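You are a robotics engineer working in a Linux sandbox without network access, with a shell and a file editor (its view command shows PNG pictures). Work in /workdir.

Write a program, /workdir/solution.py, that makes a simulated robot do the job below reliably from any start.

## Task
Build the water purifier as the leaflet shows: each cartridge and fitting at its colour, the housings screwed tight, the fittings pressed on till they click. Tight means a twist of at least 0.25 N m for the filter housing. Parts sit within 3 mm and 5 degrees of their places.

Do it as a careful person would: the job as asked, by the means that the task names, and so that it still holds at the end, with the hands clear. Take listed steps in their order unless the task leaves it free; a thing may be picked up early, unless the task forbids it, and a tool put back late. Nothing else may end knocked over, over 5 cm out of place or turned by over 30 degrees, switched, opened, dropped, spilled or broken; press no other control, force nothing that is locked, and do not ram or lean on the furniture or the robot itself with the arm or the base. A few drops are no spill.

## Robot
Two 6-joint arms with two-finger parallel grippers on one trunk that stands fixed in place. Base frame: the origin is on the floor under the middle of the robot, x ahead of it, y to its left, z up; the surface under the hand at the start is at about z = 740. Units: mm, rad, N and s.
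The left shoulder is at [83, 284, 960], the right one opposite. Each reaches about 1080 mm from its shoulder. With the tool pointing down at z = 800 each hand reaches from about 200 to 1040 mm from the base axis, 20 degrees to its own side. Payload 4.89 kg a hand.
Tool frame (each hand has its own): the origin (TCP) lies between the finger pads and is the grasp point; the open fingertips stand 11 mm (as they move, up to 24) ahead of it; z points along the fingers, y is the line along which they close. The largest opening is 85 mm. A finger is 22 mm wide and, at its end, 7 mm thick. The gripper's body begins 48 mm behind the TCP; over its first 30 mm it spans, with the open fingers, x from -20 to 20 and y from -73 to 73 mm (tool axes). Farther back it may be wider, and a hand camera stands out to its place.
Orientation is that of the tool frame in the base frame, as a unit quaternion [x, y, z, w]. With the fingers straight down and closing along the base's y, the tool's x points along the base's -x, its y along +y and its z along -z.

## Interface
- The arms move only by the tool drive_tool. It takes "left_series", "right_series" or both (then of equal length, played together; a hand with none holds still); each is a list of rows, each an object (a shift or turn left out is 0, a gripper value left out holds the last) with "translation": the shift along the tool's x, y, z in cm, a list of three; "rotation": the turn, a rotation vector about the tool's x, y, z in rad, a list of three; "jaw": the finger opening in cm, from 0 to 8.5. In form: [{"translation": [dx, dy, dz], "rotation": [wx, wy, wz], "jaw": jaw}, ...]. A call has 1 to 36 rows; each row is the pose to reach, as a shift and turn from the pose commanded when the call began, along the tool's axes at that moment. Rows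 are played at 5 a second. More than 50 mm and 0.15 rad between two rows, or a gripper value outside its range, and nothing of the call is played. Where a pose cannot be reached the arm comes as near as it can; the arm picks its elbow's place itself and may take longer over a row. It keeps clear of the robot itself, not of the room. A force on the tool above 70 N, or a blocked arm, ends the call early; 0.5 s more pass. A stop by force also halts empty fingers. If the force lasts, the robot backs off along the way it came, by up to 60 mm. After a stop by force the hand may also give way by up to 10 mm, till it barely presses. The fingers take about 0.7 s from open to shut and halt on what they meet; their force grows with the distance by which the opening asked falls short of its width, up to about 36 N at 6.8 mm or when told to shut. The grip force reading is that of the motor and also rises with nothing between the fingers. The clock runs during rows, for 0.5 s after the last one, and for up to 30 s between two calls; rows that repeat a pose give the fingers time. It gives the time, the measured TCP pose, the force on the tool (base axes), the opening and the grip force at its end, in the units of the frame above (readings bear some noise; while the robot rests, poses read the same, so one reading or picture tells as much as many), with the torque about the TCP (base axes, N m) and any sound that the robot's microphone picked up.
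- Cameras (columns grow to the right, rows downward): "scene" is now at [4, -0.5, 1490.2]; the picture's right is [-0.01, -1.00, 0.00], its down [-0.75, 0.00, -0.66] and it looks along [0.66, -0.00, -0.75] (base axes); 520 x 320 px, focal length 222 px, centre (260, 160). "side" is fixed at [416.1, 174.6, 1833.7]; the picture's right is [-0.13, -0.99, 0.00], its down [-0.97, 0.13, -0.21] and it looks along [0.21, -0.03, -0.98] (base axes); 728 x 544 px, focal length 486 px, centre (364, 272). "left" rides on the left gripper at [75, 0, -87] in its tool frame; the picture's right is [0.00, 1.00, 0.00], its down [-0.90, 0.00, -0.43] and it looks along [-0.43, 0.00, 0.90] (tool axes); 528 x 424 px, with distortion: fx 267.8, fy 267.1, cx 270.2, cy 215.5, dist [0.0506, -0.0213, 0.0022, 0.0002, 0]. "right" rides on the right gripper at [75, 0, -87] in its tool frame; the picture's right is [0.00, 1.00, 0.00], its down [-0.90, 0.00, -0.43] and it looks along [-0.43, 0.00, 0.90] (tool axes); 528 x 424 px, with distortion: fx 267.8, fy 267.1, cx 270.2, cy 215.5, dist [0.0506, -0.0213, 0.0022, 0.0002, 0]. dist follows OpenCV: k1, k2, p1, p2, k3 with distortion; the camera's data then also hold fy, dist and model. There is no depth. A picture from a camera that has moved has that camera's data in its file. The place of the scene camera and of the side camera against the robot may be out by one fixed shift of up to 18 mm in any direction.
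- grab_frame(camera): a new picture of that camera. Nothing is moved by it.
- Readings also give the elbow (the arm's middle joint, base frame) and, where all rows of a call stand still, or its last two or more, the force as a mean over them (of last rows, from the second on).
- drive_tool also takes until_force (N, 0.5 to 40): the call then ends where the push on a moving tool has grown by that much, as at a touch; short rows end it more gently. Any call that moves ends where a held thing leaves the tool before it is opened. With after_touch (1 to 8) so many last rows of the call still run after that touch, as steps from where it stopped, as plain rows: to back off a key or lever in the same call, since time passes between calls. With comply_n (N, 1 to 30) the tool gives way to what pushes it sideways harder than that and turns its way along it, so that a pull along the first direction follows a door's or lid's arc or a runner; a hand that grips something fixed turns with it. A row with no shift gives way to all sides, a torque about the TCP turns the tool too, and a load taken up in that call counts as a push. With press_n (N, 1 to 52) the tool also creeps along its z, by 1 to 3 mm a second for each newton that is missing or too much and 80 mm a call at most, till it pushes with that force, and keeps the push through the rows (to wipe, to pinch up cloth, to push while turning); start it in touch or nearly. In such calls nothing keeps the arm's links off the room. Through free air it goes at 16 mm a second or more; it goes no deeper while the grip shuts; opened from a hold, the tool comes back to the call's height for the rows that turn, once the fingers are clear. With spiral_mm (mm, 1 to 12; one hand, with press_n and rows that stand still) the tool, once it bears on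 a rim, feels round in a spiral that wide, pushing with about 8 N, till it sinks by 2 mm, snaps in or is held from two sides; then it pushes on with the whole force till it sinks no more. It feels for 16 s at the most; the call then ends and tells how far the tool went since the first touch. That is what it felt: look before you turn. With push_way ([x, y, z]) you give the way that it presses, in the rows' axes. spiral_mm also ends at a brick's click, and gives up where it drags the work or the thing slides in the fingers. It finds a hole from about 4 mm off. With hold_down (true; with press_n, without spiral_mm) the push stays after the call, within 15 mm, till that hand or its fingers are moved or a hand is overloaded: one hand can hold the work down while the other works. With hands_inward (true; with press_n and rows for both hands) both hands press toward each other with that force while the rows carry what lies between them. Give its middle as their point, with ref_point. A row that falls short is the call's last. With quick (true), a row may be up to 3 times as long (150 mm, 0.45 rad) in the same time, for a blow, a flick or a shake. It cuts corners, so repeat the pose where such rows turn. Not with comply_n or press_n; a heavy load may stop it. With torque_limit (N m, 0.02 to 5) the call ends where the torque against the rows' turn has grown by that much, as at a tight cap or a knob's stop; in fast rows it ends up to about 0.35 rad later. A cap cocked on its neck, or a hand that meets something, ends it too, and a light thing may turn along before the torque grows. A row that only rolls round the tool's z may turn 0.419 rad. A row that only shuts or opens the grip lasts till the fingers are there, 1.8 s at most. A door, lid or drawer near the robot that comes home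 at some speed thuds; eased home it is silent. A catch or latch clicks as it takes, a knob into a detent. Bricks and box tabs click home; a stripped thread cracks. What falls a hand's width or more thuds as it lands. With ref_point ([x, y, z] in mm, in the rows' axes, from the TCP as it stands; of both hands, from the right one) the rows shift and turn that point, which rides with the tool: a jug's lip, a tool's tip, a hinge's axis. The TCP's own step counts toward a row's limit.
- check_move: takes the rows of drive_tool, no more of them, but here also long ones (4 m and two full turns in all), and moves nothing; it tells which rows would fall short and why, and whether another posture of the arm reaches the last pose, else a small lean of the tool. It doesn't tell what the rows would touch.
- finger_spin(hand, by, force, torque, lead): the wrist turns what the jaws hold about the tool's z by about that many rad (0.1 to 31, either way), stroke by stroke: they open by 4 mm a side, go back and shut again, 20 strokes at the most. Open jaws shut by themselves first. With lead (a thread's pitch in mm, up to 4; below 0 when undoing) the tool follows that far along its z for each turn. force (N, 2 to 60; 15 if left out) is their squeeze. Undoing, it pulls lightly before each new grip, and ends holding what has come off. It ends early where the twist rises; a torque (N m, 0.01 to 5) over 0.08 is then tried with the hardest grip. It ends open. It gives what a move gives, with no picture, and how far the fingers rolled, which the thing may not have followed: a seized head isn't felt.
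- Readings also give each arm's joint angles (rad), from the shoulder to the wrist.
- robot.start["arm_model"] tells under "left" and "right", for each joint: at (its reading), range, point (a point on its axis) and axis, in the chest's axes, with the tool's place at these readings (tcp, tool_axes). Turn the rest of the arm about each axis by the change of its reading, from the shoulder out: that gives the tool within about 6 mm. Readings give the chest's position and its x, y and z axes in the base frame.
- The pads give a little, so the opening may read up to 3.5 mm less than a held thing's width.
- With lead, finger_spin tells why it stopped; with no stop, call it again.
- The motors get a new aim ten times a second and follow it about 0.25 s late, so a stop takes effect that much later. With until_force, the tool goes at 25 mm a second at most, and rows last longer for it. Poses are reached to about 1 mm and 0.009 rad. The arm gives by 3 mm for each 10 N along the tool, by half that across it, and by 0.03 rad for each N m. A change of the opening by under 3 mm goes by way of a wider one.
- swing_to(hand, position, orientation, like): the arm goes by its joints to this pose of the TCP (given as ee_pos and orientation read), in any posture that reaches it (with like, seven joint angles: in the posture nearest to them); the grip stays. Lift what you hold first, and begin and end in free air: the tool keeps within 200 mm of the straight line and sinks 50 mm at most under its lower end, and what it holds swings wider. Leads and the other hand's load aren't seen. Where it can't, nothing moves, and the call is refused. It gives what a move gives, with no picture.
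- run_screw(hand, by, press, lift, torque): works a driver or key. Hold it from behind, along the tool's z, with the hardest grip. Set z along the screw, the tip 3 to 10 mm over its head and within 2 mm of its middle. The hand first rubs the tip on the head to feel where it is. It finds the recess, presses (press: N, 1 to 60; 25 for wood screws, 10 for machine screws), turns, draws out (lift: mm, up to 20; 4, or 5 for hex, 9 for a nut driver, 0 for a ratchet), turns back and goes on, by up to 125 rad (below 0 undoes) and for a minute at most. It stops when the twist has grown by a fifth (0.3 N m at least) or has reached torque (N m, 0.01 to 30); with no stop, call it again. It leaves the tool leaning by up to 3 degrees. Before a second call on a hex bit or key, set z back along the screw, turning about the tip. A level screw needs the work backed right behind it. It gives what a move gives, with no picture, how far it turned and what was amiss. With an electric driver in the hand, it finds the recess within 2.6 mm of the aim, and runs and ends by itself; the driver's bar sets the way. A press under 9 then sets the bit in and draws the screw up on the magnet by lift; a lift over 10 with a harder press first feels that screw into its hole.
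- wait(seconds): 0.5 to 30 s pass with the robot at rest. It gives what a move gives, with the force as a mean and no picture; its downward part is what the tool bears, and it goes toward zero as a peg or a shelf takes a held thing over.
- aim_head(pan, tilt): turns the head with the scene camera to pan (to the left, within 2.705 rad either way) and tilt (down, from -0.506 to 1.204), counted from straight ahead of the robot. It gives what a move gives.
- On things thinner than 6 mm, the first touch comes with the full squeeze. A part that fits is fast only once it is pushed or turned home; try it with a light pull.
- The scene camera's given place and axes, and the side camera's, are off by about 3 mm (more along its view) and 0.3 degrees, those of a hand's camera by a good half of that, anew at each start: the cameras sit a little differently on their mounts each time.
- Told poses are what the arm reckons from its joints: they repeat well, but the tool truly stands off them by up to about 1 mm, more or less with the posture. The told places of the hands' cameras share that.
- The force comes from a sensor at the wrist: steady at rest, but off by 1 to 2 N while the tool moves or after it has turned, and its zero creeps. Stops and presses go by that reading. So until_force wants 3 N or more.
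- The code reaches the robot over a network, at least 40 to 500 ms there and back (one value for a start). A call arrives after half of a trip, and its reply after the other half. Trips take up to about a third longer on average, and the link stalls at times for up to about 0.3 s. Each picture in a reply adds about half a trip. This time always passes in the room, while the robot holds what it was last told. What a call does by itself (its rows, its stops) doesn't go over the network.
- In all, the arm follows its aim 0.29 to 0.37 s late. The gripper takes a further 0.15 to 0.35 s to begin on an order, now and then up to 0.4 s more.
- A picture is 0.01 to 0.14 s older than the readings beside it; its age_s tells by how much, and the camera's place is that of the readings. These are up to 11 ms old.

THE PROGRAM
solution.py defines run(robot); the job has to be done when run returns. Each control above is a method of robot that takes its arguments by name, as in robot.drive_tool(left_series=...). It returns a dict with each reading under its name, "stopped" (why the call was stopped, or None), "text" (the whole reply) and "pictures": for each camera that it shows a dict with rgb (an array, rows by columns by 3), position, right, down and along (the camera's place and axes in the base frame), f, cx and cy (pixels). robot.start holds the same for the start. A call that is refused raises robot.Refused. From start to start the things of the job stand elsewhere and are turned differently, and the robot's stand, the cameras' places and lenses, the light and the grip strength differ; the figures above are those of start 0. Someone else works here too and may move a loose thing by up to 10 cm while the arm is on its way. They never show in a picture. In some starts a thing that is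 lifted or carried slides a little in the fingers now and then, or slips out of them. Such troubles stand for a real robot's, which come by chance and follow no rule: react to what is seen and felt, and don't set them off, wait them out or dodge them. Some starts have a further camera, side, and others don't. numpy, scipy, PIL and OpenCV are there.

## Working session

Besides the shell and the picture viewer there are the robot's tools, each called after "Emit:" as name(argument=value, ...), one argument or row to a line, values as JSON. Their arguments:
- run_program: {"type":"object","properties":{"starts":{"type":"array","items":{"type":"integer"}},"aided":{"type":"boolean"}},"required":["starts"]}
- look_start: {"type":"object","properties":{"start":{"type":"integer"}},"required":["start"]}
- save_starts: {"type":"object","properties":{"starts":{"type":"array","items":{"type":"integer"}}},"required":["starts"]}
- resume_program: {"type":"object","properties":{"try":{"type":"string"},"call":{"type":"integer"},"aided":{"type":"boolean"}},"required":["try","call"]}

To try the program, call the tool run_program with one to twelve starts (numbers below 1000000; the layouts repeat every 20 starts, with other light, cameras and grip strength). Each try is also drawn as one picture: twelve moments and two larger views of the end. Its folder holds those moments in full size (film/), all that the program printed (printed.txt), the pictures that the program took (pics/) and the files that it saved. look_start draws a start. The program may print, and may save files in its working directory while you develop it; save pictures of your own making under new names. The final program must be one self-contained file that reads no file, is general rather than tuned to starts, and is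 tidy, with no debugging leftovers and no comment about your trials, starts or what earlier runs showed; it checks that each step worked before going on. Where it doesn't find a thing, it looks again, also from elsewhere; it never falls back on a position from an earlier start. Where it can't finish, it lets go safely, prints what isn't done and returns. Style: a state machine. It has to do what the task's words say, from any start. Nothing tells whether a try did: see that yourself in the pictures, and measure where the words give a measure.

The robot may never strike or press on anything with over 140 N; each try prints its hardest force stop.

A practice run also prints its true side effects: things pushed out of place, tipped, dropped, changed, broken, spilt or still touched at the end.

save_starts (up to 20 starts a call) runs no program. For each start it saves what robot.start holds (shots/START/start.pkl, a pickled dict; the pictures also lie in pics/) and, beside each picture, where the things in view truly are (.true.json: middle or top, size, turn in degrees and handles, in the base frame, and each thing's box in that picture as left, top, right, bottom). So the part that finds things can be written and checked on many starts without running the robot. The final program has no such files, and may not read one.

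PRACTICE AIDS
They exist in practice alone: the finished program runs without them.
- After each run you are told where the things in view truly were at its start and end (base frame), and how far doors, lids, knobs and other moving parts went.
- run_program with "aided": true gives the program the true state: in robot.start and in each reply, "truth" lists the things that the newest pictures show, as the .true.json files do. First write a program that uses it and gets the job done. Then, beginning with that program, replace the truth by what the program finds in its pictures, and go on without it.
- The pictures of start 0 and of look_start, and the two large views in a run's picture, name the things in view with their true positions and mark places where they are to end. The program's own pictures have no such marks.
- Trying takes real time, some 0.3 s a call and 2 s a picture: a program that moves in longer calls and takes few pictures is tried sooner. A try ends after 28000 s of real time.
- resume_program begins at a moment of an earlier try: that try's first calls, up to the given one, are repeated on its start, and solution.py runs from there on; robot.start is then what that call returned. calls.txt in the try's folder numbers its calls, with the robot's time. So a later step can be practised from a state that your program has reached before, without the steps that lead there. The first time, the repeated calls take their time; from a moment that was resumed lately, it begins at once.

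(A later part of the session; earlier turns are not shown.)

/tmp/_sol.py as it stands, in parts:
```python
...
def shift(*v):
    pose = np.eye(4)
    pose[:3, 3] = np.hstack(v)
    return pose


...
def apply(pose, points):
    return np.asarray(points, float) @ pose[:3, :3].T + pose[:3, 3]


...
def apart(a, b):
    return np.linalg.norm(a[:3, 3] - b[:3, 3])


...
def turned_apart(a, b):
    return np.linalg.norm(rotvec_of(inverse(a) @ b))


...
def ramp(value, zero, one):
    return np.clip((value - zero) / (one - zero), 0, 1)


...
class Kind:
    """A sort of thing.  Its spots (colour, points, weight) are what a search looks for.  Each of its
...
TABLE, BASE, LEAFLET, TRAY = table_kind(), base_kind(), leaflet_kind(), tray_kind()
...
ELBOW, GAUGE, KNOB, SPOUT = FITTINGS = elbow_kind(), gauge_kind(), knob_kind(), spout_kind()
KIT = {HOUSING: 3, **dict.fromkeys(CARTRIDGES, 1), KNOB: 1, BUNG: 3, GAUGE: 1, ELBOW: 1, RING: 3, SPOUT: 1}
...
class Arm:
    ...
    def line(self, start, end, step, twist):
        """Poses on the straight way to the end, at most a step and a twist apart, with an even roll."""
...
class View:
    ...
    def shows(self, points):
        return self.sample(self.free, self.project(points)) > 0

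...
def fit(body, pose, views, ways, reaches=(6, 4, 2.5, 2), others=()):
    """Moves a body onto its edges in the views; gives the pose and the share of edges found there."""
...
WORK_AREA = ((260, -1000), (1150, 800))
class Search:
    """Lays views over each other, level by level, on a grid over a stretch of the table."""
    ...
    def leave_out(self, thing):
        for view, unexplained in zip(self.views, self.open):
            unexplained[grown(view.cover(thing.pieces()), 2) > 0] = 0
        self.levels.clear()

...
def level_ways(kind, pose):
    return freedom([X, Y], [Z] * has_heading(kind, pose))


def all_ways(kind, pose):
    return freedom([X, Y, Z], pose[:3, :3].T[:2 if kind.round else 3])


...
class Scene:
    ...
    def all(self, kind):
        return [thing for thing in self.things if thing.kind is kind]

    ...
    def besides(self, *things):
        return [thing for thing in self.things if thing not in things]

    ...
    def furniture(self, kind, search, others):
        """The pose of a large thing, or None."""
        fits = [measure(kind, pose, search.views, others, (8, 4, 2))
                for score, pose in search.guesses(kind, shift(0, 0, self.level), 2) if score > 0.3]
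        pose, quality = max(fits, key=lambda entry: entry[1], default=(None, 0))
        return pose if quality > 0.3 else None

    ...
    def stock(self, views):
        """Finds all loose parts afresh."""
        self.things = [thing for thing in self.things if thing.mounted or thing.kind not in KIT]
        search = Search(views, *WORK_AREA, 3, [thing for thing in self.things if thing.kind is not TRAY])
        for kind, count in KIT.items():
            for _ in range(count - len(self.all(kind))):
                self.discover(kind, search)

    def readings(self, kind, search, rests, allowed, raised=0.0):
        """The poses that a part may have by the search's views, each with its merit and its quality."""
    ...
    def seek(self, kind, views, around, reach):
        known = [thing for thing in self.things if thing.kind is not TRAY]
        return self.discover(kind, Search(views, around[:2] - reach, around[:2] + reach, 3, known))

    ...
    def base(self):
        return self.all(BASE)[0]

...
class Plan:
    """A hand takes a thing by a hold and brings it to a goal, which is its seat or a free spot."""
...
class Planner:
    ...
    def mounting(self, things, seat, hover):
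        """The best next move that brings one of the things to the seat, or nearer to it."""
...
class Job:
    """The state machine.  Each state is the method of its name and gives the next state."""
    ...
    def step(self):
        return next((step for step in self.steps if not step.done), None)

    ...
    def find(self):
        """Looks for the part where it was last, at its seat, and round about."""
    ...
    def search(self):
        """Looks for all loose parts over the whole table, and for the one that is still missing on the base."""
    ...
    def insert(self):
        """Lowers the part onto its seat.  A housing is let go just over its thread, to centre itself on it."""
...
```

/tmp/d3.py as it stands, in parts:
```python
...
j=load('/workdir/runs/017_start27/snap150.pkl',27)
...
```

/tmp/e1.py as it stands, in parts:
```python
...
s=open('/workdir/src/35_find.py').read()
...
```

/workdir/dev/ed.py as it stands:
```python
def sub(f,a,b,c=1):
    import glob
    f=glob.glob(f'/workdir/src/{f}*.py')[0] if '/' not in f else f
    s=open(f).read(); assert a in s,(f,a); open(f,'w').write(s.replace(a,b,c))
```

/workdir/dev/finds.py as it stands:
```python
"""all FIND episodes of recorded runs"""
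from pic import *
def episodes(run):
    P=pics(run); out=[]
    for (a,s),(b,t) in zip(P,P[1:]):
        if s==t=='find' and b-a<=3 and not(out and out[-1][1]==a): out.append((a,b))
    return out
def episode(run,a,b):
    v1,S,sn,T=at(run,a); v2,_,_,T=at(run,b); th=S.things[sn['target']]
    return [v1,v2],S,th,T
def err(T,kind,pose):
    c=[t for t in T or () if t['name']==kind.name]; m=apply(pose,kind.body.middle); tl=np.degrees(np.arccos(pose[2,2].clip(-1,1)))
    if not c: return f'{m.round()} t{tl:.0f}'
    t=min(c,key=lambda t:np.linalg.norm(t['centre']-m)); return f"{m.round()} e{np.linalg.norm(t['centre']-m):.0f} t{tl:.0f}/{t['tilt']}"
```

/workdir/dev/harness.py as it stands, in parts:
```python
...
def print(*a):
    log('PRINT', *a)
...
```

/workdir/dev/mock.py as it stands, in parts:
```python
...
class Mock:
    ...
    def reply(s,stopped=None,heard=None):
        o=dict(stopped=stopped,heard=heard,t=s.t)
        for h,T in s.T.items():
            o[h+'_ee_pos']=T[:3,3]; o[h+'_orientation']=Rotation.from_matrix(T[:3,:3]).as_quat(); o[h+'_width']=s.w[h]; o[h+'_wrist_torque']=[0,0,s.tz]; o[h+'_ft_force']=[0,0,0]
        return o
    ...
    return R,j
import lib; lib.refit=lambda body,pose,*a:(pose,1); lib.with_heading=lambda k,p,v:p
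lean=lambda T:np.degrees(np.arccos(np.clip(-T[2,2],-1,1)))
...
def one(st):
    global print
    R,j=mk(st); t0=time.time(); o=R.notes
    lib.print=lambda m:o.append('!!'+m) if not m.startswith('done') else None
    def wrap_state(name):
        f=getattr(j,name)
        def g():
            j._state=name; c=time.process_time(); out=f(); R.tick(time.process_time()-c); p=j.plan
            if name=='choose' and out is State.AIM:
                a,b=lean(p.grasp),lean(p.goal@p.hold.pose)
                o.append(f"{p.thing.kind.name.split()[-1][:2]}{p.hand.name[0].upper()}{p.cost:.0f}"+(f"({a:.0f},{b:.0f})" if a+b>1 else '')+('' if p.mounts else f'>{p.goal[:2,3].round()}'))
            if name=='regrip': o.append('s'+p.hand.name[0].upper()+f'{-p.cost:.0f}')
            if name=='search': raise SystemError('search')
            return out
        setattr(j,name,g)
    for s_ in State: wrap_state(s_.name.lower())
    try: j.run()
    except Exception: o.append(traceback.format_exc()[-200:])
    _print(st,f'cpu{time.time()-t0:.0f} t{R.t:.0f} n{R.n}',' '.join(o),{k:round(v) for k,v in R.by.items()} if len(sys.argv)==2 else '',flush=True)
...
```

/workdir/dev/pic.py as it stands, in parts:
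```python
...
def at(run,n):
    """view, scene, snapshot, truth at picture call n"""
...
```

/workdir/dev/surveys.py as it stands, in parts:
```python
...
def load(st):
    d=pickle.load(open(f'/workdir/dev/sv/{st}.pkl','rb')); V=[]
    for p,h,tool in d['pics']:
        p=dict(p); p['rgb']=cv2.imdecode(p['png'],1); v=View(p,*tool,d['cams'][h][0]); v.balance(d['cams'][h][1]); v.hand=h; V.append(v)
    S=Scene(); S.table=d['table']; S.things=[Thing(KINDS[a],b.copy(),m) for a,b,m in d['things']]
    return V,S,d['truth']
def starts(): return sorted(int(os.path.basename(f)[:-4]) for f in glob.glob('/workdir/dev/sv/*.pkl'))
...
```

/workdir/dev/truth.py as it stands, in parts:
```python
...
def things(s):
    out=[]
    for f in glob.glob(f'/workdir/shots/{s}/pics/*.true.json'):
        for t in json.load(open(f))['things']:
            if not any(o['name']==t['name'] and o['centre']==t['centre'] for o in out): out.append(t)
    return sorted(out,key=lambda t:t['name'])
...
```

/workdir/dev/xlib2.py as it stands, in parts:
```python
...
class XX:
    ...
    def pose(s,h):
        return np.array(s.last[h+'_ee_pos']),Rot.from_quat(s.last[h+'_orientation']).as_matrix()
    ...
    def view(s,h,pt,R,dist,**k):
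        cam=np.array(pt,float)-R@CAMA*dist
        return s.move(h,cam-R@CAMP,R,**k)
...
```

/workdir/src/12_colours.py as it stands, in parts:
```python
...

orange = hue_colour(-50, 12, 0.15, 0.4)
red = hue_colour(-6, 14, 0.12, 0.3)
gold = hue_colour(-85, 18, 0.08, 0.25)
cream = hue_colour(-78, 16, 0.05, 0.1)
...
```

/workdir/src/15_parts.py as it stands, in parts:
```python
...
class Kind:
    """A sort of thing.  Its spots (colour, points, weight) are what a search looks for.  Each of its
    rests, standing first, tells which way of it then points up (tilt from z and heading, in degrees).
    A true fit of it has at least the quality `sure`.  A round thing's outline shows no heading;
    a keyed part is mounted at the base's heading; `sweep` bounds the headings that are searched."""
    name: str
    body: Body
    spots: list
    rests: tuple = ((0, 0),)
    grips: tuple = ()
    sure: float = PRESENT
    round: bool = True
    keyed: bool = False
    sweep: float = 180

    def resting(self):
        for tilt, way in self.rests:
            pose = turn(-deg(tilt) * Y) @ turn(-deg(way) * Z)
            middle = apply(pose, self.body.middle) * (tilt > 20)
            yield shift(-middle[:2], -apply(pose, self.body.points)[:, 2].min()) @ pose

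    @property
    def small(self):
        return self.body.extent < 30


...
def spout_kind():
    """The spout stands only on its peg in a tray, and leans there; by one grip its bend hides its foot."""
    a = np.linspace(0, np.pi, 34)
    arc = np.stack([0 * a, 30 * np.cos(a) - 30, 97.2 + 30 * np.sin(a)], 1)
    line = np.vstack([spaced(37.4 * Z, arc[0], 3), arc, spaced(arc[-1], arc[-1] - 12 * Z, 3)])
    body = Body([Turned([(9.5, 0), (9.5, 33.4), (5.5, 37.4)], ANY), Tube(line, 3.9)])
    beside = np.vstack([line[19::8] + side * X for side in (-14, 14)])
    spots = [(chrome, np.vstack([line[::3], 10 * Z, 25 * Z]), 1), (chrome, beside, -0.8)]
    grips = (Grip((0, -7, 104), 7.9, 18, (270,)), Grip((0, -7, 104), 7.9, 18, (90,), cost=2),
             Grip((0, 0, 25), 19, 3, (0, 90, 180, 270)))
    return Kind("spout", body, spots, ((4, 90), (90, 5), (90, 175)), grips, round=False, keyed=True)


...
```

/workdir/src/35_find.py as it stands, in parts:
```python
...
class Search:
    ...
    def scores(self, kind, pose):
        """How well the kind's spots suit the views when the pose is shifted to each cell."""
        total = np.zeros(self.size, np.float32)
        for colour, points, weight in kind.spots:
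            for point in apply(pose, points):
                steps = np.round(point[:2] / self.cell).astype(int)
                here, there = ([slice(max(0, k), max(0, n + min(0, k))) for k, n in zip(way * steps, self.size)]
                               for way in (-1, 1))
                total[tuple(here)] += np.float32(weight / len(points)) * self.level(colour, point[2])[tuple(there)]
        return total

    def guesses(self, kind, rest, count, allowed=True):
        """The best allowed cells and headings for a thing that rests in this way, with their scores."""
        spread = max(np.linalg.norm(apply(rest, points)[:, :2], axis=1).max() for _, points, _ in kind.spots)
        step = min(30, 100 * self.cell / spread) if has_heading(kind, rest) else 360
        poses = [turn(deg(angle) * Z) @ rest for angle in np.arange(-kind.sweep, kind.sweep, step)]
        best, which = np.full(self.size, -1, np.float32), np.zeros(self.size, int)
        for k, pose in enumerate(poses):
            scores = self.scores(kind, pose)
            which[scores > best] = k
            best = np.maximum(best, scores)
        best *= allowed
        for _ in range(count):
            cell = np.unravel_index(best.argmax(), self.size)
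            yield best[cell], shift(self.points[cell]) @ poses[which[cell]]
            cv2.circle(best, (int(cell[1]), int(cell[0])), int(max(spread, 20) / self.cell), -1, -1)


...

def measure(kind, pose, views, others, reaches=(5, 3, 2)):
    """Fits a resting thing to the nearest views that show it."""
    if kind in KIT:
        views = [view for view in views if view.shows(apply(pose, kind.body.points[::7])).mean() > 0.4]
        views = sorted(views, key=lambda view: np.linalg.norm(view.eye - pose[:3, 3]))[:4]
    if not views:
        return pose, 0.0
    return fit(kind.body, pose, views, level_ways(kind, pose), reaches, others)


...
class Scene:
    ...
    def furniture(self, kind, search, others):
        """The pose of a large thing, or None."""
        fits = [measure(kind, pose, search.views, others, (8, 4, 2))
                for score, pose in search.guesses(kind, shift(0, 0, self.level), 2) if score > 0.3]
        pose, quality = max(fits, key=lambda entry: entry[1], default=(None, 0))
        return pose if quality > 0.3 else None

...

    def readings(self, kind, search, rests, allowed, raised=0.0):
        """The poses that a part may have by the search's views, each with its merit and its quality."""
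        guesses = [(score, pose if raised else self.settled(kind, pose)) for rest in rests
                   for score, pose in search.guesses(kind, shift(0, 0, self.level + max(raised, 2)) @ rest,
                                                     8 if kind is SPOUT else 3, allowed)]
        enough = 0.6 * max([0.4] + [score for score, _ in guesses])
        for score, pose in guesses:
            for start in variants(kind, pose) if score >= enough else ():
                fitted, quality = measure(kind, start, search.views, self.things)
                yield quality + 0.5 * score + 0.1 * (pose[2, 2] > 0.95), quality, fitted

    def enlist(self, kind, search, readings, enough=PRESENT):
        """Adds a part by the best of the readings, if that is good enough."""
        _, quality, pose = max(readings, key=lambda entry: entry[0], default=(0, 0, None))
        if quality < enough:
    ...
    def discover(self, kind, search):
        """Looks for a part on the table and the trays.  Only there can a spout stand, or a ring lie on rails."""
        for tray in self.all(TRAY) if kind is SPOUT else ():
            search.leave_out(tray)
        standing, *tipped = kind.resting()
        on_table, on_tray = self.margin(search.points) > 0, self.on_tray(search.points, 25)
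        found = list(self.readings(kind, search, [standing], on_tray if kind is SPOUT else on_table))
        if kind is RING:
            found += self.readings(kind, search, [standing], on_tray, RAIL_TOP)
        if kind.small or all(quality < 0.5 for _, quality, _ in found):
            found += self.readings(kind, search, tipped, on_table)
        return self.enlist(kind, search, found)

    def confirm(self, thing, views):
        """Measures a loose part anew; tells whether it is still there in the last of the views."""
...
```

View /workdir/pics/a.png

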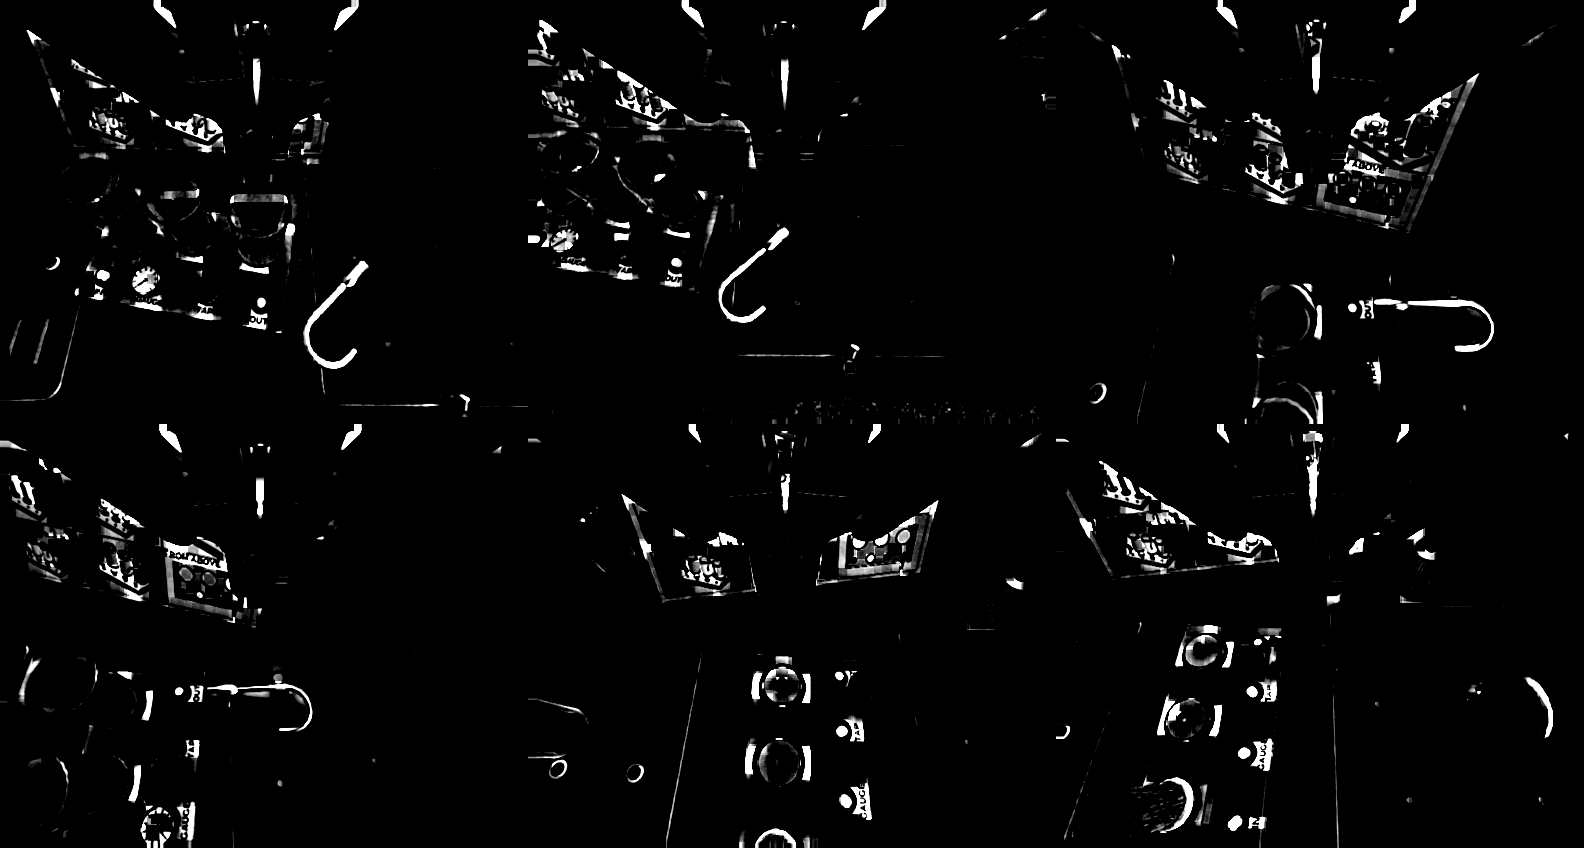

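```bash
cd /workdir/dev; export OMP_NUM_THREADS=1; python - <<'E'
from ed import sub
sub('12','''

orange = hue''','''

def glint(view):
    """Mirroring metal that lies level shows a narrow streak of the light from above."""
    streaks = cv2.morphologyEx(view.rgb.min(-1), cv2.MORPH_TOPHAT, np.ones((9, 9), np.uint8))
    return cv2.blur(cv2.dilate(ramp(streaks, 0.08, 0.25), np.ones((5, 5), np.uint8)), (5, 5))


orange = hue''')
sub('15','''    sweep: float = 180

''','''    sweep: float = 180
    lying_spots: list = None

    def spots_at(self, pose):
        spots = self.lying_spots if self.lying_spots and pose[2, 2] < 0.5 else self.spots
        return [(colour, apply(pose, points), weight) for colour, points, weight in spots]

''')
sub('15','''    return Kind("spout", body, spots, ((4, 90), (90, 5), (90, 175)), grips, round=False, keyed=True)''',
'''    return Kind("spout", body, spots, ((4, 90), (90, 5), (90, 175)), grips, round=False, keyed=True,
                lying_spots=[(glint, along, 1)])''')
sub('15','''    spots = [(chrome, np.vstack([line[::3], 10 * Z, 25 * Z]), 1), (chrome, beside, -0.8)]''','''    along = np.vstack([line[::3], 10 * Z, 25 * Z])
    spots = [(chrome, along, 1), (chrome, beside, -0.8)]''')
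sub('35','''        for colour, points, weight in kind.spots:
            for point in apply(pose, points):''','''        for colour, points, weight in kind.spots_at(pose):
            for point in points:''')
sub('35','''np.linalg.norm(apply(rest, points)[:, :2], axis=1).max() for _, points, _ in kind.spots)''','''np.linalg.norm(points[:, :2], axis=1).max() for _, points, _ in kind.spots_at(rest))''')
sub('35','''def measure(kind, pose, views, others, reaches=(5, 3, 2)):
    """Fits a resting thing to the nearest views that show it."""
    if kind in KIT:
        views = [view for view in views if view.shows(apply(pose, kind.body.points[::7])).mean() > 0.4]
        views = sorted(views, key=lambda view: np.linalg.norm(view.eye - pose[:3, 3]))[:4]
    if not views:
        return pose, 0.0
    return fit(kind.body, pose, views, level_ways(kind, pose), reaches, others)
''','''def nearest_views(kind, pose, views):
    views = [view for view in views if view.shows(apply(pose, kind.body.points[::7])).mean() > 0.4]
    return sorted(views, key=lambda view: np.linalg.norm(view.eye - pose[:3, 3]))[:4]


def measure(kind, pose, views, others):
    """Fits a part that rests on level ground to the nearest views that show it."""
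    views = nearest_views(kind, pose, views)
    return fit(kind.body, pose, views, level_ways(kind, pose), (5, 3, 2), others) if views else (pose, 0.0)


def measure_aslant(kind, pose, views, others):
    """Fits a part that may lean on something, which takes two views."""
    views, reaches = nearest_views(kind, pose, views), (9, 9, 6, 4, 2.5, 2)
    return fit(kind.body, pose, views, all_ways(kind, pose), reaches, others) if views[1:] else (pose, 0.0)
''')
sub('35','''        fits = [measure(kind, pose, search.views, others, (8, 4, 2))
''','''        fits = [fit(kind.body, pose, search.views, level_ways(kind, pose), (8, 4, 2), others)
''')
sub('35','''                yield quality + 0.5 * score + 0.1 * (pose[2, 2] > 0.95), quality, fitted
''','''                yield quality + 0.5 * score + 0.1 * (pose[2, 2] > 0.95), quality, fitted
                if aslant:
                    fitted, quality = measure_aslant(kind, shift(0, 0, 8) @ start, search.views, self.things)
                    yield quality + 0.5 * score - 0.15, quality - 0.15, fitted
''')
sub('35','rests, allowed, raised=0.0):','rests, allowed, raised=0.0, aslant=False):')
sub('35','''        for tray in self.all(TRAY) if kind is SPOUT else ():
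            search.leave_out(tray)
''','')
sub('35','''            found += self.readings(kind, search, tipped, on_table)
''','''            found += self.readings(kind, search, tipped, on_table)
        if all(quality < kind.sure + 0.15 for _, quality, _ in found):
            found += self.readings(kind, search, tipped or [standing], on_table, aslant=True)
''')
E
cat > sv_eval.py <<'E'
from surveys import *
from finds import err
def one(st):
    V,S,T=load(st); old=[t for t in S.things if t.kind is SPOUT]; t0=time.time()
    S.table=S.furniture(TABLE,Search(V,*WORK_AREA,5),()); S.stock(V); o=[]
    for k,c in KIT.items():
        if len(S.all(k))!=c: o.append(f'MISSING {k.name}')
        for t in S.all(k):
            if k is SPOUT:
                if apart(t.pose,old[0].pose)>4 or turned_apart(t.pose,old[0].pose)>.15: o.append(f'spout {t.pose[:3,3]} {old[0].pose[:3,3]} {turned_apart(t.pose,old[0].pose):.2f}')
                continue
            c=[x for x in T if x['name']==k.name]
            if not c: continue
            x=min(c,key=lambda x:np.linalg.norm(x['centre']-t.middle)); tl=np.degrees(np.arccos(t.pose[2,2].clip(-1,1)))
            if np.linalg.norm(x['centre']-t.middle)>5 or abs(tl-x['tilt'])>4: o.append(k.name+err(T,k,t.pose))
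    print(st,f'{time.time()-t0:.0f}s',*o,flush=True)
if __name__=='__main__':
    from multiprocessing import Pool
    cv2.setNumThreads(1); Pool(2).map(one,[int(a) for a in sys.argv[1:]] or starts(),1)
E
python sv_eval.py
```

```text
21 31s
22 34s
27 23s spout [ 602.94 -441.26  744.66] [ 598.56 -440.8   744.  ] 0.07
26 31s
31 21s
28 32s spout [ 753.71 -490.53  744.66] [ 748.35 -490.03  744.  ] 0.08
34 18s top bung[364. 288. 750.] e1 t0/9
33 26s
38 26s
39 29s
43 16s
44 17s
45 15s
47 17s
49 23s
50 21s spout [ 638.   -511.04  744.66] [ 634.2  -509.21  744.  ] 0.09
51 19s
52 24s
55 20s
56 22s
57 16s
60 25s
61 26s
63 24s
62 26s
64 18s
65 25s
66 35s
68 32s
69 26s
```

```bash
cd /workdir/dev; export OMP_NUM_THREADS=1; python - <<'E'
from ed import sub
sub('70','scene.seek(thing.kind, views, thing.middle, 220)','scene.seek(thing.kind, views, thing.middle, 320)')
E
cat > find_eval.py <<'E'
from finds import *
from mock import Mock
def job_at(run,b,S):
    st=int(run.split('start')[1]); R=Mock(st); j=R.j=Job(R); j.scene.things,j.scene.table=S.things,S.table
    sn=at(run,b)[2]
    for s,(pl,i,tu,fa,s.done) in zip(j.steps,sn['steps']): s.place,s.thing,s.turned,s.fast=pl,(None if i is None else S.things[i]),tu,fa
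    for h in j.hands: R.T[h.name],R.w[h.name]=sn['tools'][h.name]
    for h in j.hands: h.reply=R.reply()
    j.hand=[h for h in j.hands if h.name==sn['hand']][0]
    return j
lean=lambda T:np.degrees(np.arccos(np.clip(-T[2,2],-1,1)))
def one(x):
    run,a,b=x
    V,S,th,T=episode(run,a,b); j=job_at(run,b,S); j.plan=Plan(0,j.hand,th,None,None); j.look_down_on=lambda p:V
    S.table[1,3]=S.base.pose[1,3] if abs(S.table[1,3]-S.base.pose[1,3])>60 else S.table[1,3]
    old=S.besides(th); t0=time.time(); st=j.find(); new=S.besides(*old); t1=time.time(); o=''
    new=[t for t in new if t.kind is th.kind]
    if new:
        o=err(T,th.kind,new[0].pose)+f' q{measure(th.kind,new[0].pose,V,S.besides(new[0]))[1]:.2f}'
        p=j.planner.mounting(new,j.seat,j.step.hover)
        o+=' NOPLAN' if not p else f" | {p.hand.name[0]}{p.cost:.0f} {lean(p.grasp):.0f}/{lean(p.goal@p.hold.pose):.0f} {'' if p.mounts else 'detour'} {'' if p.thing is new[0] else p.thing.kind.name}"
    print(run,a,th.kind.name,st.name,o,f'{t1-t0:.0f}+{time.time()-t1:.0f}s',flush=True)
if __name__=='__main__':
    from multiprocessing import Pool
    E=[]
    for arg in sys.argv[1:]:
        pre,*n=arg.split(':')
        for p in sorted(glob.glob(f'/workdir/runs/{pre}*')):
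            run=os.path.basename(p); E+=[(run,*e) for e in episodes(run) if not n or str(e[0]) in n]
    cv2.setNumThreads(1); Pool(2).map(one,E,1)
E
python find_eval.py 018 019 020
```

```text
018_start31 207 filter housing CHOOSE [675. 377. 802.] e1 t0/0 q0.68 | l0 0/0   0+0s
019_start43 162 filter housing CHOOSE [736. 131. 802.] e1 t0/0 q0.69 | l0 0/0   0+0s
018_start31 323 pressure gauge CHOOSE [ 723. -145.  759.] e1 t0/0 q0.74 | l1 0/0   1+1s
019_start44 166 top bung CHOOSE [630.  65. 874.] e9 t0/64 q0.65 | l7 0/0   0+1s
019_start45 164 filter housing CHOOSE [688. 240. 802.] e1 t0/0 q0.69 | l0 0/0   0+0s
019_start47 255 filter housing CHOOSE [908. 146. 798.] e1 t0/0 q0.65 | l1 0/0   0+0s
019_start52 55 sealing ring CHOOSE [733.  30. 774.] e1 t0/0 q0.86 | r7 0/0   0+1s
019_start52 209 top bung CHOOSE [577. -77. 750.] e1 t0/0 q0.92 | r4 0/0   1+1s
019_start57 207 filter housing CHOOSE [587. 181. 802.] e2 t0/0 q0.55 | r0 0/0   0+0s
019_start44 147 top bung CHOOSE [596. 386. 754.] e1 t56/56 q0.87 | l10 56/0   2+4s
020_start61 41 sealing ring CHOOSE [577. 290. 746.] e4 t0/9 q0.75 | l3 0/0   0+0s
020_start61 53 sealing ring CHOOSE [578. 290. 751.] e1 t10/9 q0.83 | l4 10/0   0+0s
020_start61 79 sealing ring CHOOSE [578. 290. 751.] e1 t10/9 q0.88 | l4 10/0   0+0s
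020_start61 93 sealing ring CHOOSE [584. 265. 746.] e1 t0/0 q0.96 | l3 0/0   0+0s
020_start61 125 sediment cartridge CHOOSE [ 696. -245.  789.] e2 t0/0 q0.85 | r0 0/0   0+0s
020_start61 419 tap knob CHOOSE [587.  13. 786.] e104 t0/90 q0.40 | l1 0/0   0+1s
020_start61 468 spout CHOOSE [550. -46. 838.] t0 q0.27 | r1 0/0   0+0s
020_start61 505 spout CHOOSE [527. 437. 751.] t90 q0.35 | l19 5/5 detour  0+1s
020_start61 342 filter housing CHOOSE [922. 499. 769.] e1 t90/90 q0.76 | l13 0/0 detour  0+2s
020_start61 513 spout CHOOSE [525. 438. 751.] t90 q0.35 | l17 5/5 detour  0+1s
020_start61 519 spout CHOOSE [525. 438. 751.] t90 q0.37 | l17 5/5 detour  0+1s
020_start61 527 spout CHOOSE [525. 438. 751.] t90 q0.35 | l17 5/5 detour  0+1s
020_start61 533 spout CHOOSE [525. 438. 751.] t90 q0.36 | l17 5/5 detour  0+1s
020_start61 541 spout CHOOSE [525. 438. 751.] t90 q0.34 | l17 5/5 detour  0+1s
020_start61 549 spout CHOOSE [525. 438. 751.] t90 q0.36 | l17 5/5 detour  0+1s
020_start61 555 spout CHOOSE [525. 437. 751.] t90 q0.35 | l18 5/5 detour  0+1s
020_start61 561 spout CHOOSE [525. 438. 751.] t90 q0.36 | l17 5/5 detour  0+1s
020_start63 91 carbon cartridge CHOOSE [ 768. -106.  829.] e239 t0/0 q0.07 | r0 0/0   0+0s
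020_start62 26 sealing ring CHOOSE [631. 139. 754.] e1 t0/0 q0.73 | r4 0/0   0+0s
020_start63 174 top bung CHOOSE [ 772. -188.  874.] e84 t0/0 q0.09 | r7 0/0   0+0s
020_start64 112 carbon cartridge CHOOSE [551.  94. 829.] e58 t0/90 q0.04 | r0 0/0   0+0s
020_start64 42 sealing ring CHOOSE [551.  94. 774.] e85 t0/0 q0.28 | r7 0/0   0+0s
020_start64 285 filter housing CHOOSE [471. 122. 841.] e187 t0/0 q0.08 | l0 0/0   0+0s
020_start64 488 pressure gauge CHOOSE [494.  40. 787.] e149 t0/0 q0.16 | r0 0/0   0+1s
020_start64 538 inlet elbow CHOOSE [428.  63. 788.] e175 t0/90 q0.40 | l2 10/10   0+0s
020_start65 42 sealing ring CHOOSE [567. -15. 774.] e86 t0/0 q0.31 | r7 0/0   0+0s
020_start65 111 carbon cartridge CHOOSE [566. -15. 829.] e64 t0/0 q0.09 | r0 0/0   0+0s
020_start65 207 filter housing CHOOSE [481. -16. 841.] e199 t0/82 q0.02 | r0 0/0   0+0s
020_start64 346 filter housing CHOOSE [813. 430. 769.] e1 t90/90 q0.73 | l12 0/0 detour  1+3s
020_start65 454 spout CHOOSE [ 665. -111.  838.] t0 q0.23 | l0 0/0   0+0s
020_start66 90 carbon cartridge CHOOSE [718. -98. 829.] e160 t0/63 q0.22 | r0 0/0   0+0s
020_start68 26 sealing ring CHOOSE [ 663. -123.  774.] e158 t0/21 q0.37 | r7 0/0   0+0s
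020_start68 64 sealing ring CHOOSE [660.  -5. 752.] e1 t23/157 q0.89 | r9 23/0   0+0s
020_start69 77 sediment cartridge CHOOSE [ 862. -479.  760.] e1 t90/90 q0.93 | r13 30/60   0+0s
020_start65 390 pressure gauge CHOOSE [ 835. -298.  755.] e2 t180/180 q0.71 | r24 45/45 detour  1+3s
020_start69 313 filter housing CHOOSE [543. -26. 841.] e84 t0/0 q0.03 | l0 0/0   0+0s
020_start69 339 filter housing CHOOSE [543. -26. 841.] e12 t0/9 q0.13 | l0 0/0   0+0s
020_start69 368 filter housing CHOOSE [542. -26. 841.] e11 t0/9 q0.15 | r0 0/0   0+0s
020_start69 154 top bung CHOOSE [690. 156. 756.] e1 t90/90 q0.78 | l7 0/0 detour top bung 1+2s
```

```bash
cd /workdir/dev; export OMP_NUM_THREADS=1; python - <<'E'
from ed import sub
sub('/workdir/dev/mock.py','import lib; lib.refit=lambda body,pose,*a:(pose,1); lib.with_heading=lambda k,p,v:p','import lib')
sub('/workdir/dev/mock.py','    global print\n','    global print\n    lib.refit=lambda body,pose,*a:(pose,1); lib.with_heading=lambda k,p,v:p\n')
E
python find_eval.py 018 019 020
```

```text
018_start31 207 filter housing CHOOSE [675. 377. 802.] e1 t0/0 q0.68 | l0 0/0   2+0s
018_start31 323 pressure gauge CHOOSE [ 723. -145.  759.] e1 t0/0 q0.74 | l1 0/0   3+1s
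019_start43 162 filter housing CHOOSE [736. 131. 802.] e1 t0/0 q0.69 | l0 0/0   2+0s
019_start44 147 top bung CHOOSE [596. 386. 754.] e1 t56/56 q0.87 | l10 56/0   3+5s
019_start44 166 top bung CHOOSE [630.  65. 884.] e1 t56/64 q0.76 | l11 46/10   3+5s
019_start45 164 filter housing CHOOSE [688. 240. 802.] e1 t0/0 q0.69 | l0 0/0   2+0s
019_start47 255 filter housing CHOOSE [908. 146. 798.] e1 t0/0 q0.65 | l1 0/0   1+0s
019_start52 55 sealing ring CHOOSE [733.  30. 774.] e1 t0/0 q0.86 | r7 0/0   1+1s
019_start52 209 top bung CHOOSE [577. -77. 750.] e1 t0/0 q0.92 | r4 0/0   2+1s
019_start57 207 filter housing CHOOSE [587. 181. 802.] e1 t0/0 q0.55 | r0 0/0   2+0s
020_start61 41 sealing ring CHOOSE [577. 290. 746.] e4 t0/9 q0.75 | l3 0/0   1+1s
020_start61 53 sealing ring CHOOSE [578. 290. 751.] e1 t10/9 q0.83 | l4 10/0   1+0s
020_start61 79 sealing ring CHOOSE [578. 290. 751.] e1 t10/9 q0.88 | l4 10/0   1+0s
020_start61 93 sealing ring CHOOSE [584. 265. 746.] e1 t0/0 q0.96 | l4 0/0   1+0s
020_start61 125 sediment cartridge CHOOSE [ 696. -245.  789.] e2 t0/0 q0.85 | r0 0/0   1+0s
020_start61 419 tap knob CHOOSE [489.  23. 753.] e1 t71/90 q0.76 | l6 41/30   3+0s
020_start61 342 filter housing CHOOSE [922. 499. 769.] e1 t90/90 q0.76 | l13 0/0 detour  3+3s
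020_start61 468 spout CHOOSE [ 564. -155.  751.] t90 q0.50 | r11 30/60   4+0s
020_start61 505 spout CHOOSE [525. 437. 751.] t90 q0.36 | l18 5/5 detour  3+1s
020_start61 513 spout CHOOSE [525. 438. 751.] t90 q0.35 | l17 5/5 detour  2+1s
020_start61 527 spout CHOOSE [525. 438. 751.] t90 q0.35 | l17 5/5 detour  2+1s
020_start61 519 spout CHOOSE [525. 438. 751.] t90 q0.37 | l17 5/5 detour  3+1s
020_start61 533 spout CHOOSE [525. 437. 751.] t90 q0.36 | l17 5/5 detour  2+1s
020_start61 541 spout CHOOSE [525. 438. 751.] t90 q0.35 | l17 5/5 detour  3+1s
020_start61 549 spout CHOOSE [525. 437. 751.] t90 q0.37 | l18 5/5 detour  2+1s
020_start61 555 spout CHOOSE [525. 438. 751.] t90 q0.36 | l17 5/5 detour  2+1s
020_start61 561 spout CHOOSE [525. 437. 751.] t90 q0.35 | l17 5/5 detour  2+1s
020_start62 26 sealing ring CHOOSE [631. 139. 754.] e1 t0/0 q0.73 | r4 0/0   1+0s
020_start63 91 carbon cartridge CHOOSE [ 785. -340.  789.] e1 t0/0 q0.91 | r0 0/0   1+0s
020_start64 42 sealing ring CHOOSE [552.  94. 780.] e86 t12/0 q0.42 | r6 12/0   1+0s
020_start63 174 top bung CHOOSE [727. -77. 784.] e1 t90/90 q0.77 NOPLAN 3+0s
020_start64 112 carbon cartridge CHOOSE [519.  65. 792.] e1 t90/90 q0.71 NOPLAN 2+0s
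020_start64 285 filter housing CHOOSE [520. 299. 802.] e1 t0/0 q0.70 | l0 0/0   2+0s
020_start64 346 filter housing CHOOSE [813. 430. 769.] e1 t90/90 q0.73 | l12 0/0 detour  2+2s
020_start64 488 pressure gauge CHOOSE [ 468. -104.  759.] e1 t0/0 q0.90 | r1 0/0   3+0s
020_start65 42 sealing ring CHOOSE [538.  88. 752.] e1 t22/22 q0.94 | r5 22/0   1+0s
020_start64 538 inlet elbow CHOOSE [ 440. -107.  753.] e1 t90/90 q0.83 NOPLAN 4+0s
020_start65 111 carbon cartridge CHOOSE [568. -79. 817.] e1 t0/0 q0.88 | r0 0/0   2+0s
020_start65 207 filter housing CHOOSE [620. 114. 773.] e4 t80/82 q0.61 | l8 35/45   3+0s
020_start65 390 pressure gauge CHOOSE [ 835. -298.  755.] e2 t180/180 q0.71 | r24 45/45 detour  2+3s
020_start65 454 spout CHOOSE [ 647. -184.  751.] t90 q0.52 | r6 0/0 detour inlet elbow 3+1s
020_start68 26 sealing ring CHOOSE [645.  35. 746.] e10 t0/21 q0.49 | r5 0/0 detour sealing ring 1+1s
020_start66 90 carbon cartridge CHOOSE [ 792. -231.  780.] e3 t63/63 q0.91 | r6 43/20   2+0s
020_start68 64 sealing ring CHOOSE [660.  -5. 752.] e1 t23/157 q0.89 | r9 23/0   1+0s
020_start69 77 sediment cartridge CHOOSE [ 862. -479.  760.] e1 t90/90 q0.93 | r13 30/60   1+1s
020_start69 313 filter housing CHOOSE [553. 140. 773.] e7 t90/88 q0.44 | l8 45/45   2+0s
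020_start69 154 top bung CHOOSE [690. 156. 756.] e1 t90/90 q0.78 | l7 0/0 detour top bung 2+2s
020_start69 339 filter housing SEARCH  3+0s
020_start69 368 filter housing CHOOSE [532. -26. 837.] e1 t9/9 q0.56 | r1 9/0   2+0s
```

```bash
cd /workdir/dev; export OMP_NUM_THREADS=1; cat qs.py; python qs.py 018 019 020; cat > /tmp/a.py <<'E'
import sys; sys.path.insert(0,'/workdir/dev')
from surveys import *
Q={}
for st in starts():
    V,S,T=load(st)
    for t in S.things:
        if t.kind in KIT: Q.setdefault(t.kind.name,[]).append(measure(t.kind,t.pose,V,S.besides(t))[1])
for k,q in Q.items(): print(k,np.sort(q)[:6],np.median(q).round(2))
E
python /tmp/a.py
```

```text
import re,glob,sys,collections,numpy as np
D=collections.defaultdict(list)
for f in sorted(sum((glob.glob(f'/workdir/runs/{a}*/log.txt') for a in sys.argv[1:]),[])):
    blocks=re.split(r'\n(?=[A-Z_]+ \[)',open(f).read())
    for b in blocks:
        m=re.match(r'([A-Z_]+) \[(.*?)\] call (\d+)',b)
        if not m or m[1] not in('AIM','ALIGN','VERIFY'): continue
        for i,part in enumerate(b.split(' pic ')[1:]):
            fits=re.findall(r'      fit (\w[\w ]*?) v(\d) w(\d) .* q([\d.]+)',part)
            if not fits: continue
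            nv=fits[0][1]; w=fits[0][2]
            q=max(float(x[3]) for x in fits if x[1]==nv and x[2]==w)
            D[fits[0][0],m[1]+str(i)].append((q,f.split('/')[-2][2:].replace('_start','/')+':'+m[3]))
for k in sorted(D):
    v=sorted(D[k]); print(k,len(v),'med %.2f'%np.median([q for q,_ in v]),' '.join(f'{q:.2f}({n})' for q,n in v[:5] ), ' '.join(f'{q:.2f}' for q,n in v[5:9] ))
('carbon cartridge', 'AIM0') 30 med 0.94 0.79(9/47:76) 0.81(0/65:117) 0.82(9/52:124) 0.83(9/49:81) 0.84(8/31:80) 0.84 0.86 0.88 0.89
('carbon cartridge', 'AIM1') 30 med 0.90 0.79(9/52:124) 0.83(9/47:76) 0.85(9/49:81) 0.86(0/65:117) 0.86(8/31:80) 0.87 0.87 0.88 0.88
('carbon cartridge', 'ALIGN0') 26 med 0.85 0.74(8/28:85) 0.74(9/49:90) 0.75(8/33:87) 0.77(8/34:89) 0.78(9/56:84) 0.81 0.82 0.82 0.83
('carbon cartridge', 'VERIFY0') 25 med 0.90 0.82(0/69:109) 0.83(9/50:93) 0.86(0/61:157) 0.86(0/65:132) 0.86(8/26:90) 0.87 0.88 0.88 0.89
('filter housing', 'AIM0') 89 med 0.65 0.02(8/31:203) 0.04(9/43:156) 0.24(0/69:363) 0.46(0/61:359) 0.47(0/65:194) 0.51 0.53 0.53 0.54
('filter housing', 'AIM1') 83 med 0.63 0.30(0/61:359) 0.33(9/45:156) 0.34(9/47:249) 0.36(0/69:322) 0.44(0/65:316) 0.46 0.48 0.48 0.54
('filter housing', 'ALIGN0') 75 med 0.58 0.25(0/65:326) 0.31(9/52:280) 0.33(9/50:210) 0.37(0/64:419) 0.40(0/64:405) 0.40 0.41 0.43 0.44
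('filter housing', 'VERIFY0') 143 med 0.65 0.26(0/69:336) 0.38(9/44:267) 0.46(0/69:384) 0.53(0/65:331) 0.54(8/34:283) 0.57 0.57 0.57 0.57
('inlet elbow', 'AIM0') 20 med 0.85 0.81(8/31:359) 0.81(9/51:336) 0.81(9/55:331) 0.81(9/57:384) 0.81(9/60:333) 0.83 0.83 0.84 0.85
('inlet elbow', 'AIM1') 20 med 0.85 0.69(9/55:331) 0.79(9/50:334) 0.81(8/21:340) 0.82(8/27:507) 0.82(8/33:332) 0.83 0.83 0.83 0.84
('inlet elbow', 'ALIGN0') 19 med 0.71 0.61(9/49:338) 0.62(9/52:418) 0.62(9/57:396) 0.63(9/60:343) 0.64(9/43:350) 0.66 0.66 0.68 0.68
('inlet elbow', 'VERIFY0') 19 med 0.57 0.42(9/49:344) 0.52(8/33:348) 0.54(9/47:370) 0.54(9/55:346) 0.54(9/60:349) 0.56 0.56 0.56 0.56
('membrane cartridge', 'AIM0') 25 med 0.94 0.76(0/65:133) 0.89(0/69:110) 0.91(0/61:158) 0.92(0/63:113) 0.92(8/21:93) 0.92 0.92 0.93 0.93
('membrane cartridge', 'AIM1') 25 med 0.92 0.76(0/65:133) 0.85(0/69:110) 0.89(8/26:91) 0.91(0/61:158) 0.91(0/63:113) 0.91 0.91 0.91 0.91
('membrane cartridge', 'ALIGN0') 25 med 0.86 0.35(9/44:102) 0.76(0/65:142) 0.77(9/56:99) 0.80(9/49:105) 0.81(0/69:119) 0.81 0.82 0.83 0.83
('membrane cartridge', 'VERIFY0') 25 med 0.94 0.84(0/65:147) 0.88(0/63:127) 0.89(8/28:105) 0.93(0/61:172) 0.93(0/69:124) 0.93 0.93 0.93 0.93
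('pressure gauge', 'AIM0') 31 med 0.82 0.63(0/65:407) 0.68(8/31:315) 0.69(9/51:302) 0.72(0/65:375) 0.77(9/45:327) 0.78 0.79 0.80 0.81
('pressure gauge', 'AIM1') 28 med 0.83 0.61(0/65:407) 0.65(0/65:392) 0.67(9/45:327) 0.68(0/65:375) 0.72(8/31:315) 0.73 0.75 0.75 0.77
('pressure gauge', 'ALIGN0') 25 med 0.82 0.52(0/65:402) 0.54(9/45:320) 0.55(0/65:416) 0.62(9/60:310) 0.70(0/65:433) 0.70 0.74 0.76 0.77
('pressure gauge', 'VERIFY0') 22 med 0.84 0.53(9/60:315) 0.54(8/21:322) 0.54(9/52:390) 0.55(8/34:357) 0.56(9/57:329) 0.61 0.68 0.80 0.81
('sealing ring', 'AIM0') 96 med 0.77 0.12(9/52:50) 0.15(0/68:60) 0.52(0/68:45) 0.58(0/65:48) 0.65(0/64:131) 0.65 0.65 0.65 0.66
('sealing ring', 'AIM1') 93 med 0.75 0.48(0/68:45) 0.50(0/65:48) 0.56(0/61:43) 0.59(0/64:131) 0.59(9/51:12) 0.64 0.65 0.66 0.66
('sealing ring', 'ALIGN0') 85 med 0.78 0.05(9/52:41) 0.54(9/44:38) 0.57(0/62:38) 0.60(9/52:85) 0.64(9/52:23) 0.66 0.66 0.68 0.68
('sealing ring', 'VERIFY0') 84 med 0.82 0.00(0/64:64) 0.69(0/64:154) 0.70(0/66:61) 0.72(9/47:29) 0.74(0/61:110) 0.74 0.75 0.75 0.75
('sediment cartridge', 'AIM0') 28 med 0.94 0.80(0/61:127) 0.83(8/21:61) 0.85(9/60:60) 0.87(9/52:108) 0.88(9/45:63) 0.89 0.89 0.91 0.92
('sediment cartridge', 'AIM1') 28 med 0.92 0.80(0/61:127) 0.83(8/21:61) 0.83(9/60:60) 0.84(0/61:111) 0.87(0/63:63) 0.87 0.87 0.88 0.89
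('sediment cartridge', 'ALIGN0') 26 med 0.88 0.65(9/52:118) 0.69(0/66:72) 0.79(0/61:137) 0.80(9/43:71) 0.81(8/26:70) 0.83 0.83 0.84 0.84
('sediment cartridge', 'VERIFY0') 26 med 0.93 0.79(0/61:142) 0.81(9/43:76) 0.87(0/69:94) 0.88(9/60:76) 0.89(0/66:77) 0.89 0.90 0.91 0.91
('spout', 'AIM0') 32 med 0.52 0.34(0/61:515) 0.35(0/61:529) 0.36(0/61:543) 0.36(0/61:551) 0.36(0/61:557) 0.37 0.37 0.37 0.44
('spout', 'AIM1') 28 med 0.58 0.31(0/61:543) 0.32(0/61:521) 0.32(0/61:535) 0.33(0/61:507) 0.36(0/61:497) 0.48 0.48 0.53 0.56
('spout', 'ALIGN0') 24 med 0.58 0.36(9/57:348) 0.37(9/57:340) 0.37(9/57:356) 0.40(8/21:334) 0.41(9/60:326) 0.47 0.52 0.54 0.54
('spout', 'VERIFY0') 20 med 0.56 0.44(8/26:329) 0.48(9/49:327) 0.50(8/28:348) 0.50(8/34:374) 0.51(8/21:339) 0.52 0.53 0.55 0.55
('tap knob', 'AIM0') 24 med 0.88 0.81(0/61:421) 0.81(9/55:280) 0.83(9/52:358) 0.83(9/60:280) 0.86(8/26:280) 0.86 0.87 0.87 0.87
('tap knob', 'AIM1') 24 med 0.84 0.66(8/34:323) 0.73(0/61:405) 0.81(8/21:276) 0.83(9/50:283) 0.83(9/55:280) 0.83 0.83 0.84 0.84
('tap knob', 'ALIGN0') 23 med 0.65 0.43(8/21:286) 0.53(8/34:333) 0.55(9/50:293) 0.59(8/21:300) 0.61(8/28:309) 0.61 0.61 0.63 0.63
('tap knob', 'VERIFY0') 22 med 0.57 0.51(0/65:374) 0.51(9/50:299) 0.53(9/49:294) 0.54(8/28:315) 0.55(8/34:339) 0.55 0.55 0.56 0.57
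('top bung', 'AIM0') 89 med 0.94 0.62(9/44:149) 0.75(8/34:143) 0.79(0/69:202) 0.79(8/28:153) 0.80(8/34:110) 0.81 0.85 0.85 0.85
('top bung', 'AIM1') 88 med 0.89 0.46(9/44:141) 0.48(9/52:202) 0.50(9/44:149) 0.61(8/34:157) 0.76(8/27:138) 0.76 0.77 0.79 0.81
('top bung', 'ALIGN0') 84 med 0.83 0.28(9/44:158) 0.66(0/69:166) 0.66(8/34:152) 0.70(0/65:158) 0.71(8/34:167) 0.75 0.75 0.76 0.76
('top bung', 'VERIFY0') 73 med 0.95 0.83(0/65:163) 0.85(8/31:157) 0.89(9/51:157) 0.89(9/60:122) 0.90(0/65:178) 0.90 0.90 0.91 0.91
filter housing [0.57 0.59 0.59 0.59 0.59 0.6 ] 0.68
sediment cartridge [0.73 0.77 0.79 0.8  0.83 0.84] 0.93
carbon cartridge [0.78 0.78 0.8  0.83 0.84 0.84] 0.91
membrane cartridge [0.81 0.81 0.82 0.83 0.85 0.85] 0.89
tap knob [0.62 0.67 0.74 0.75 0.75 0.78] 0.83
top bung [0.67 0.69 0.72 0.72 0.74 0.75] 0.87
pressure gauge [0.52 0.6  0.7  0.73 0.73 0.76] 0.81
inlet elbow [0.64 0.69 0.7  0.7  0.72 0.72] 0.79
sealing ring [0.61 0.62 0.62 0.62 0.67 0.68] 0.77
spout [0.48 0.53 0.55 0.55 0.56 0.56] 0.63
```

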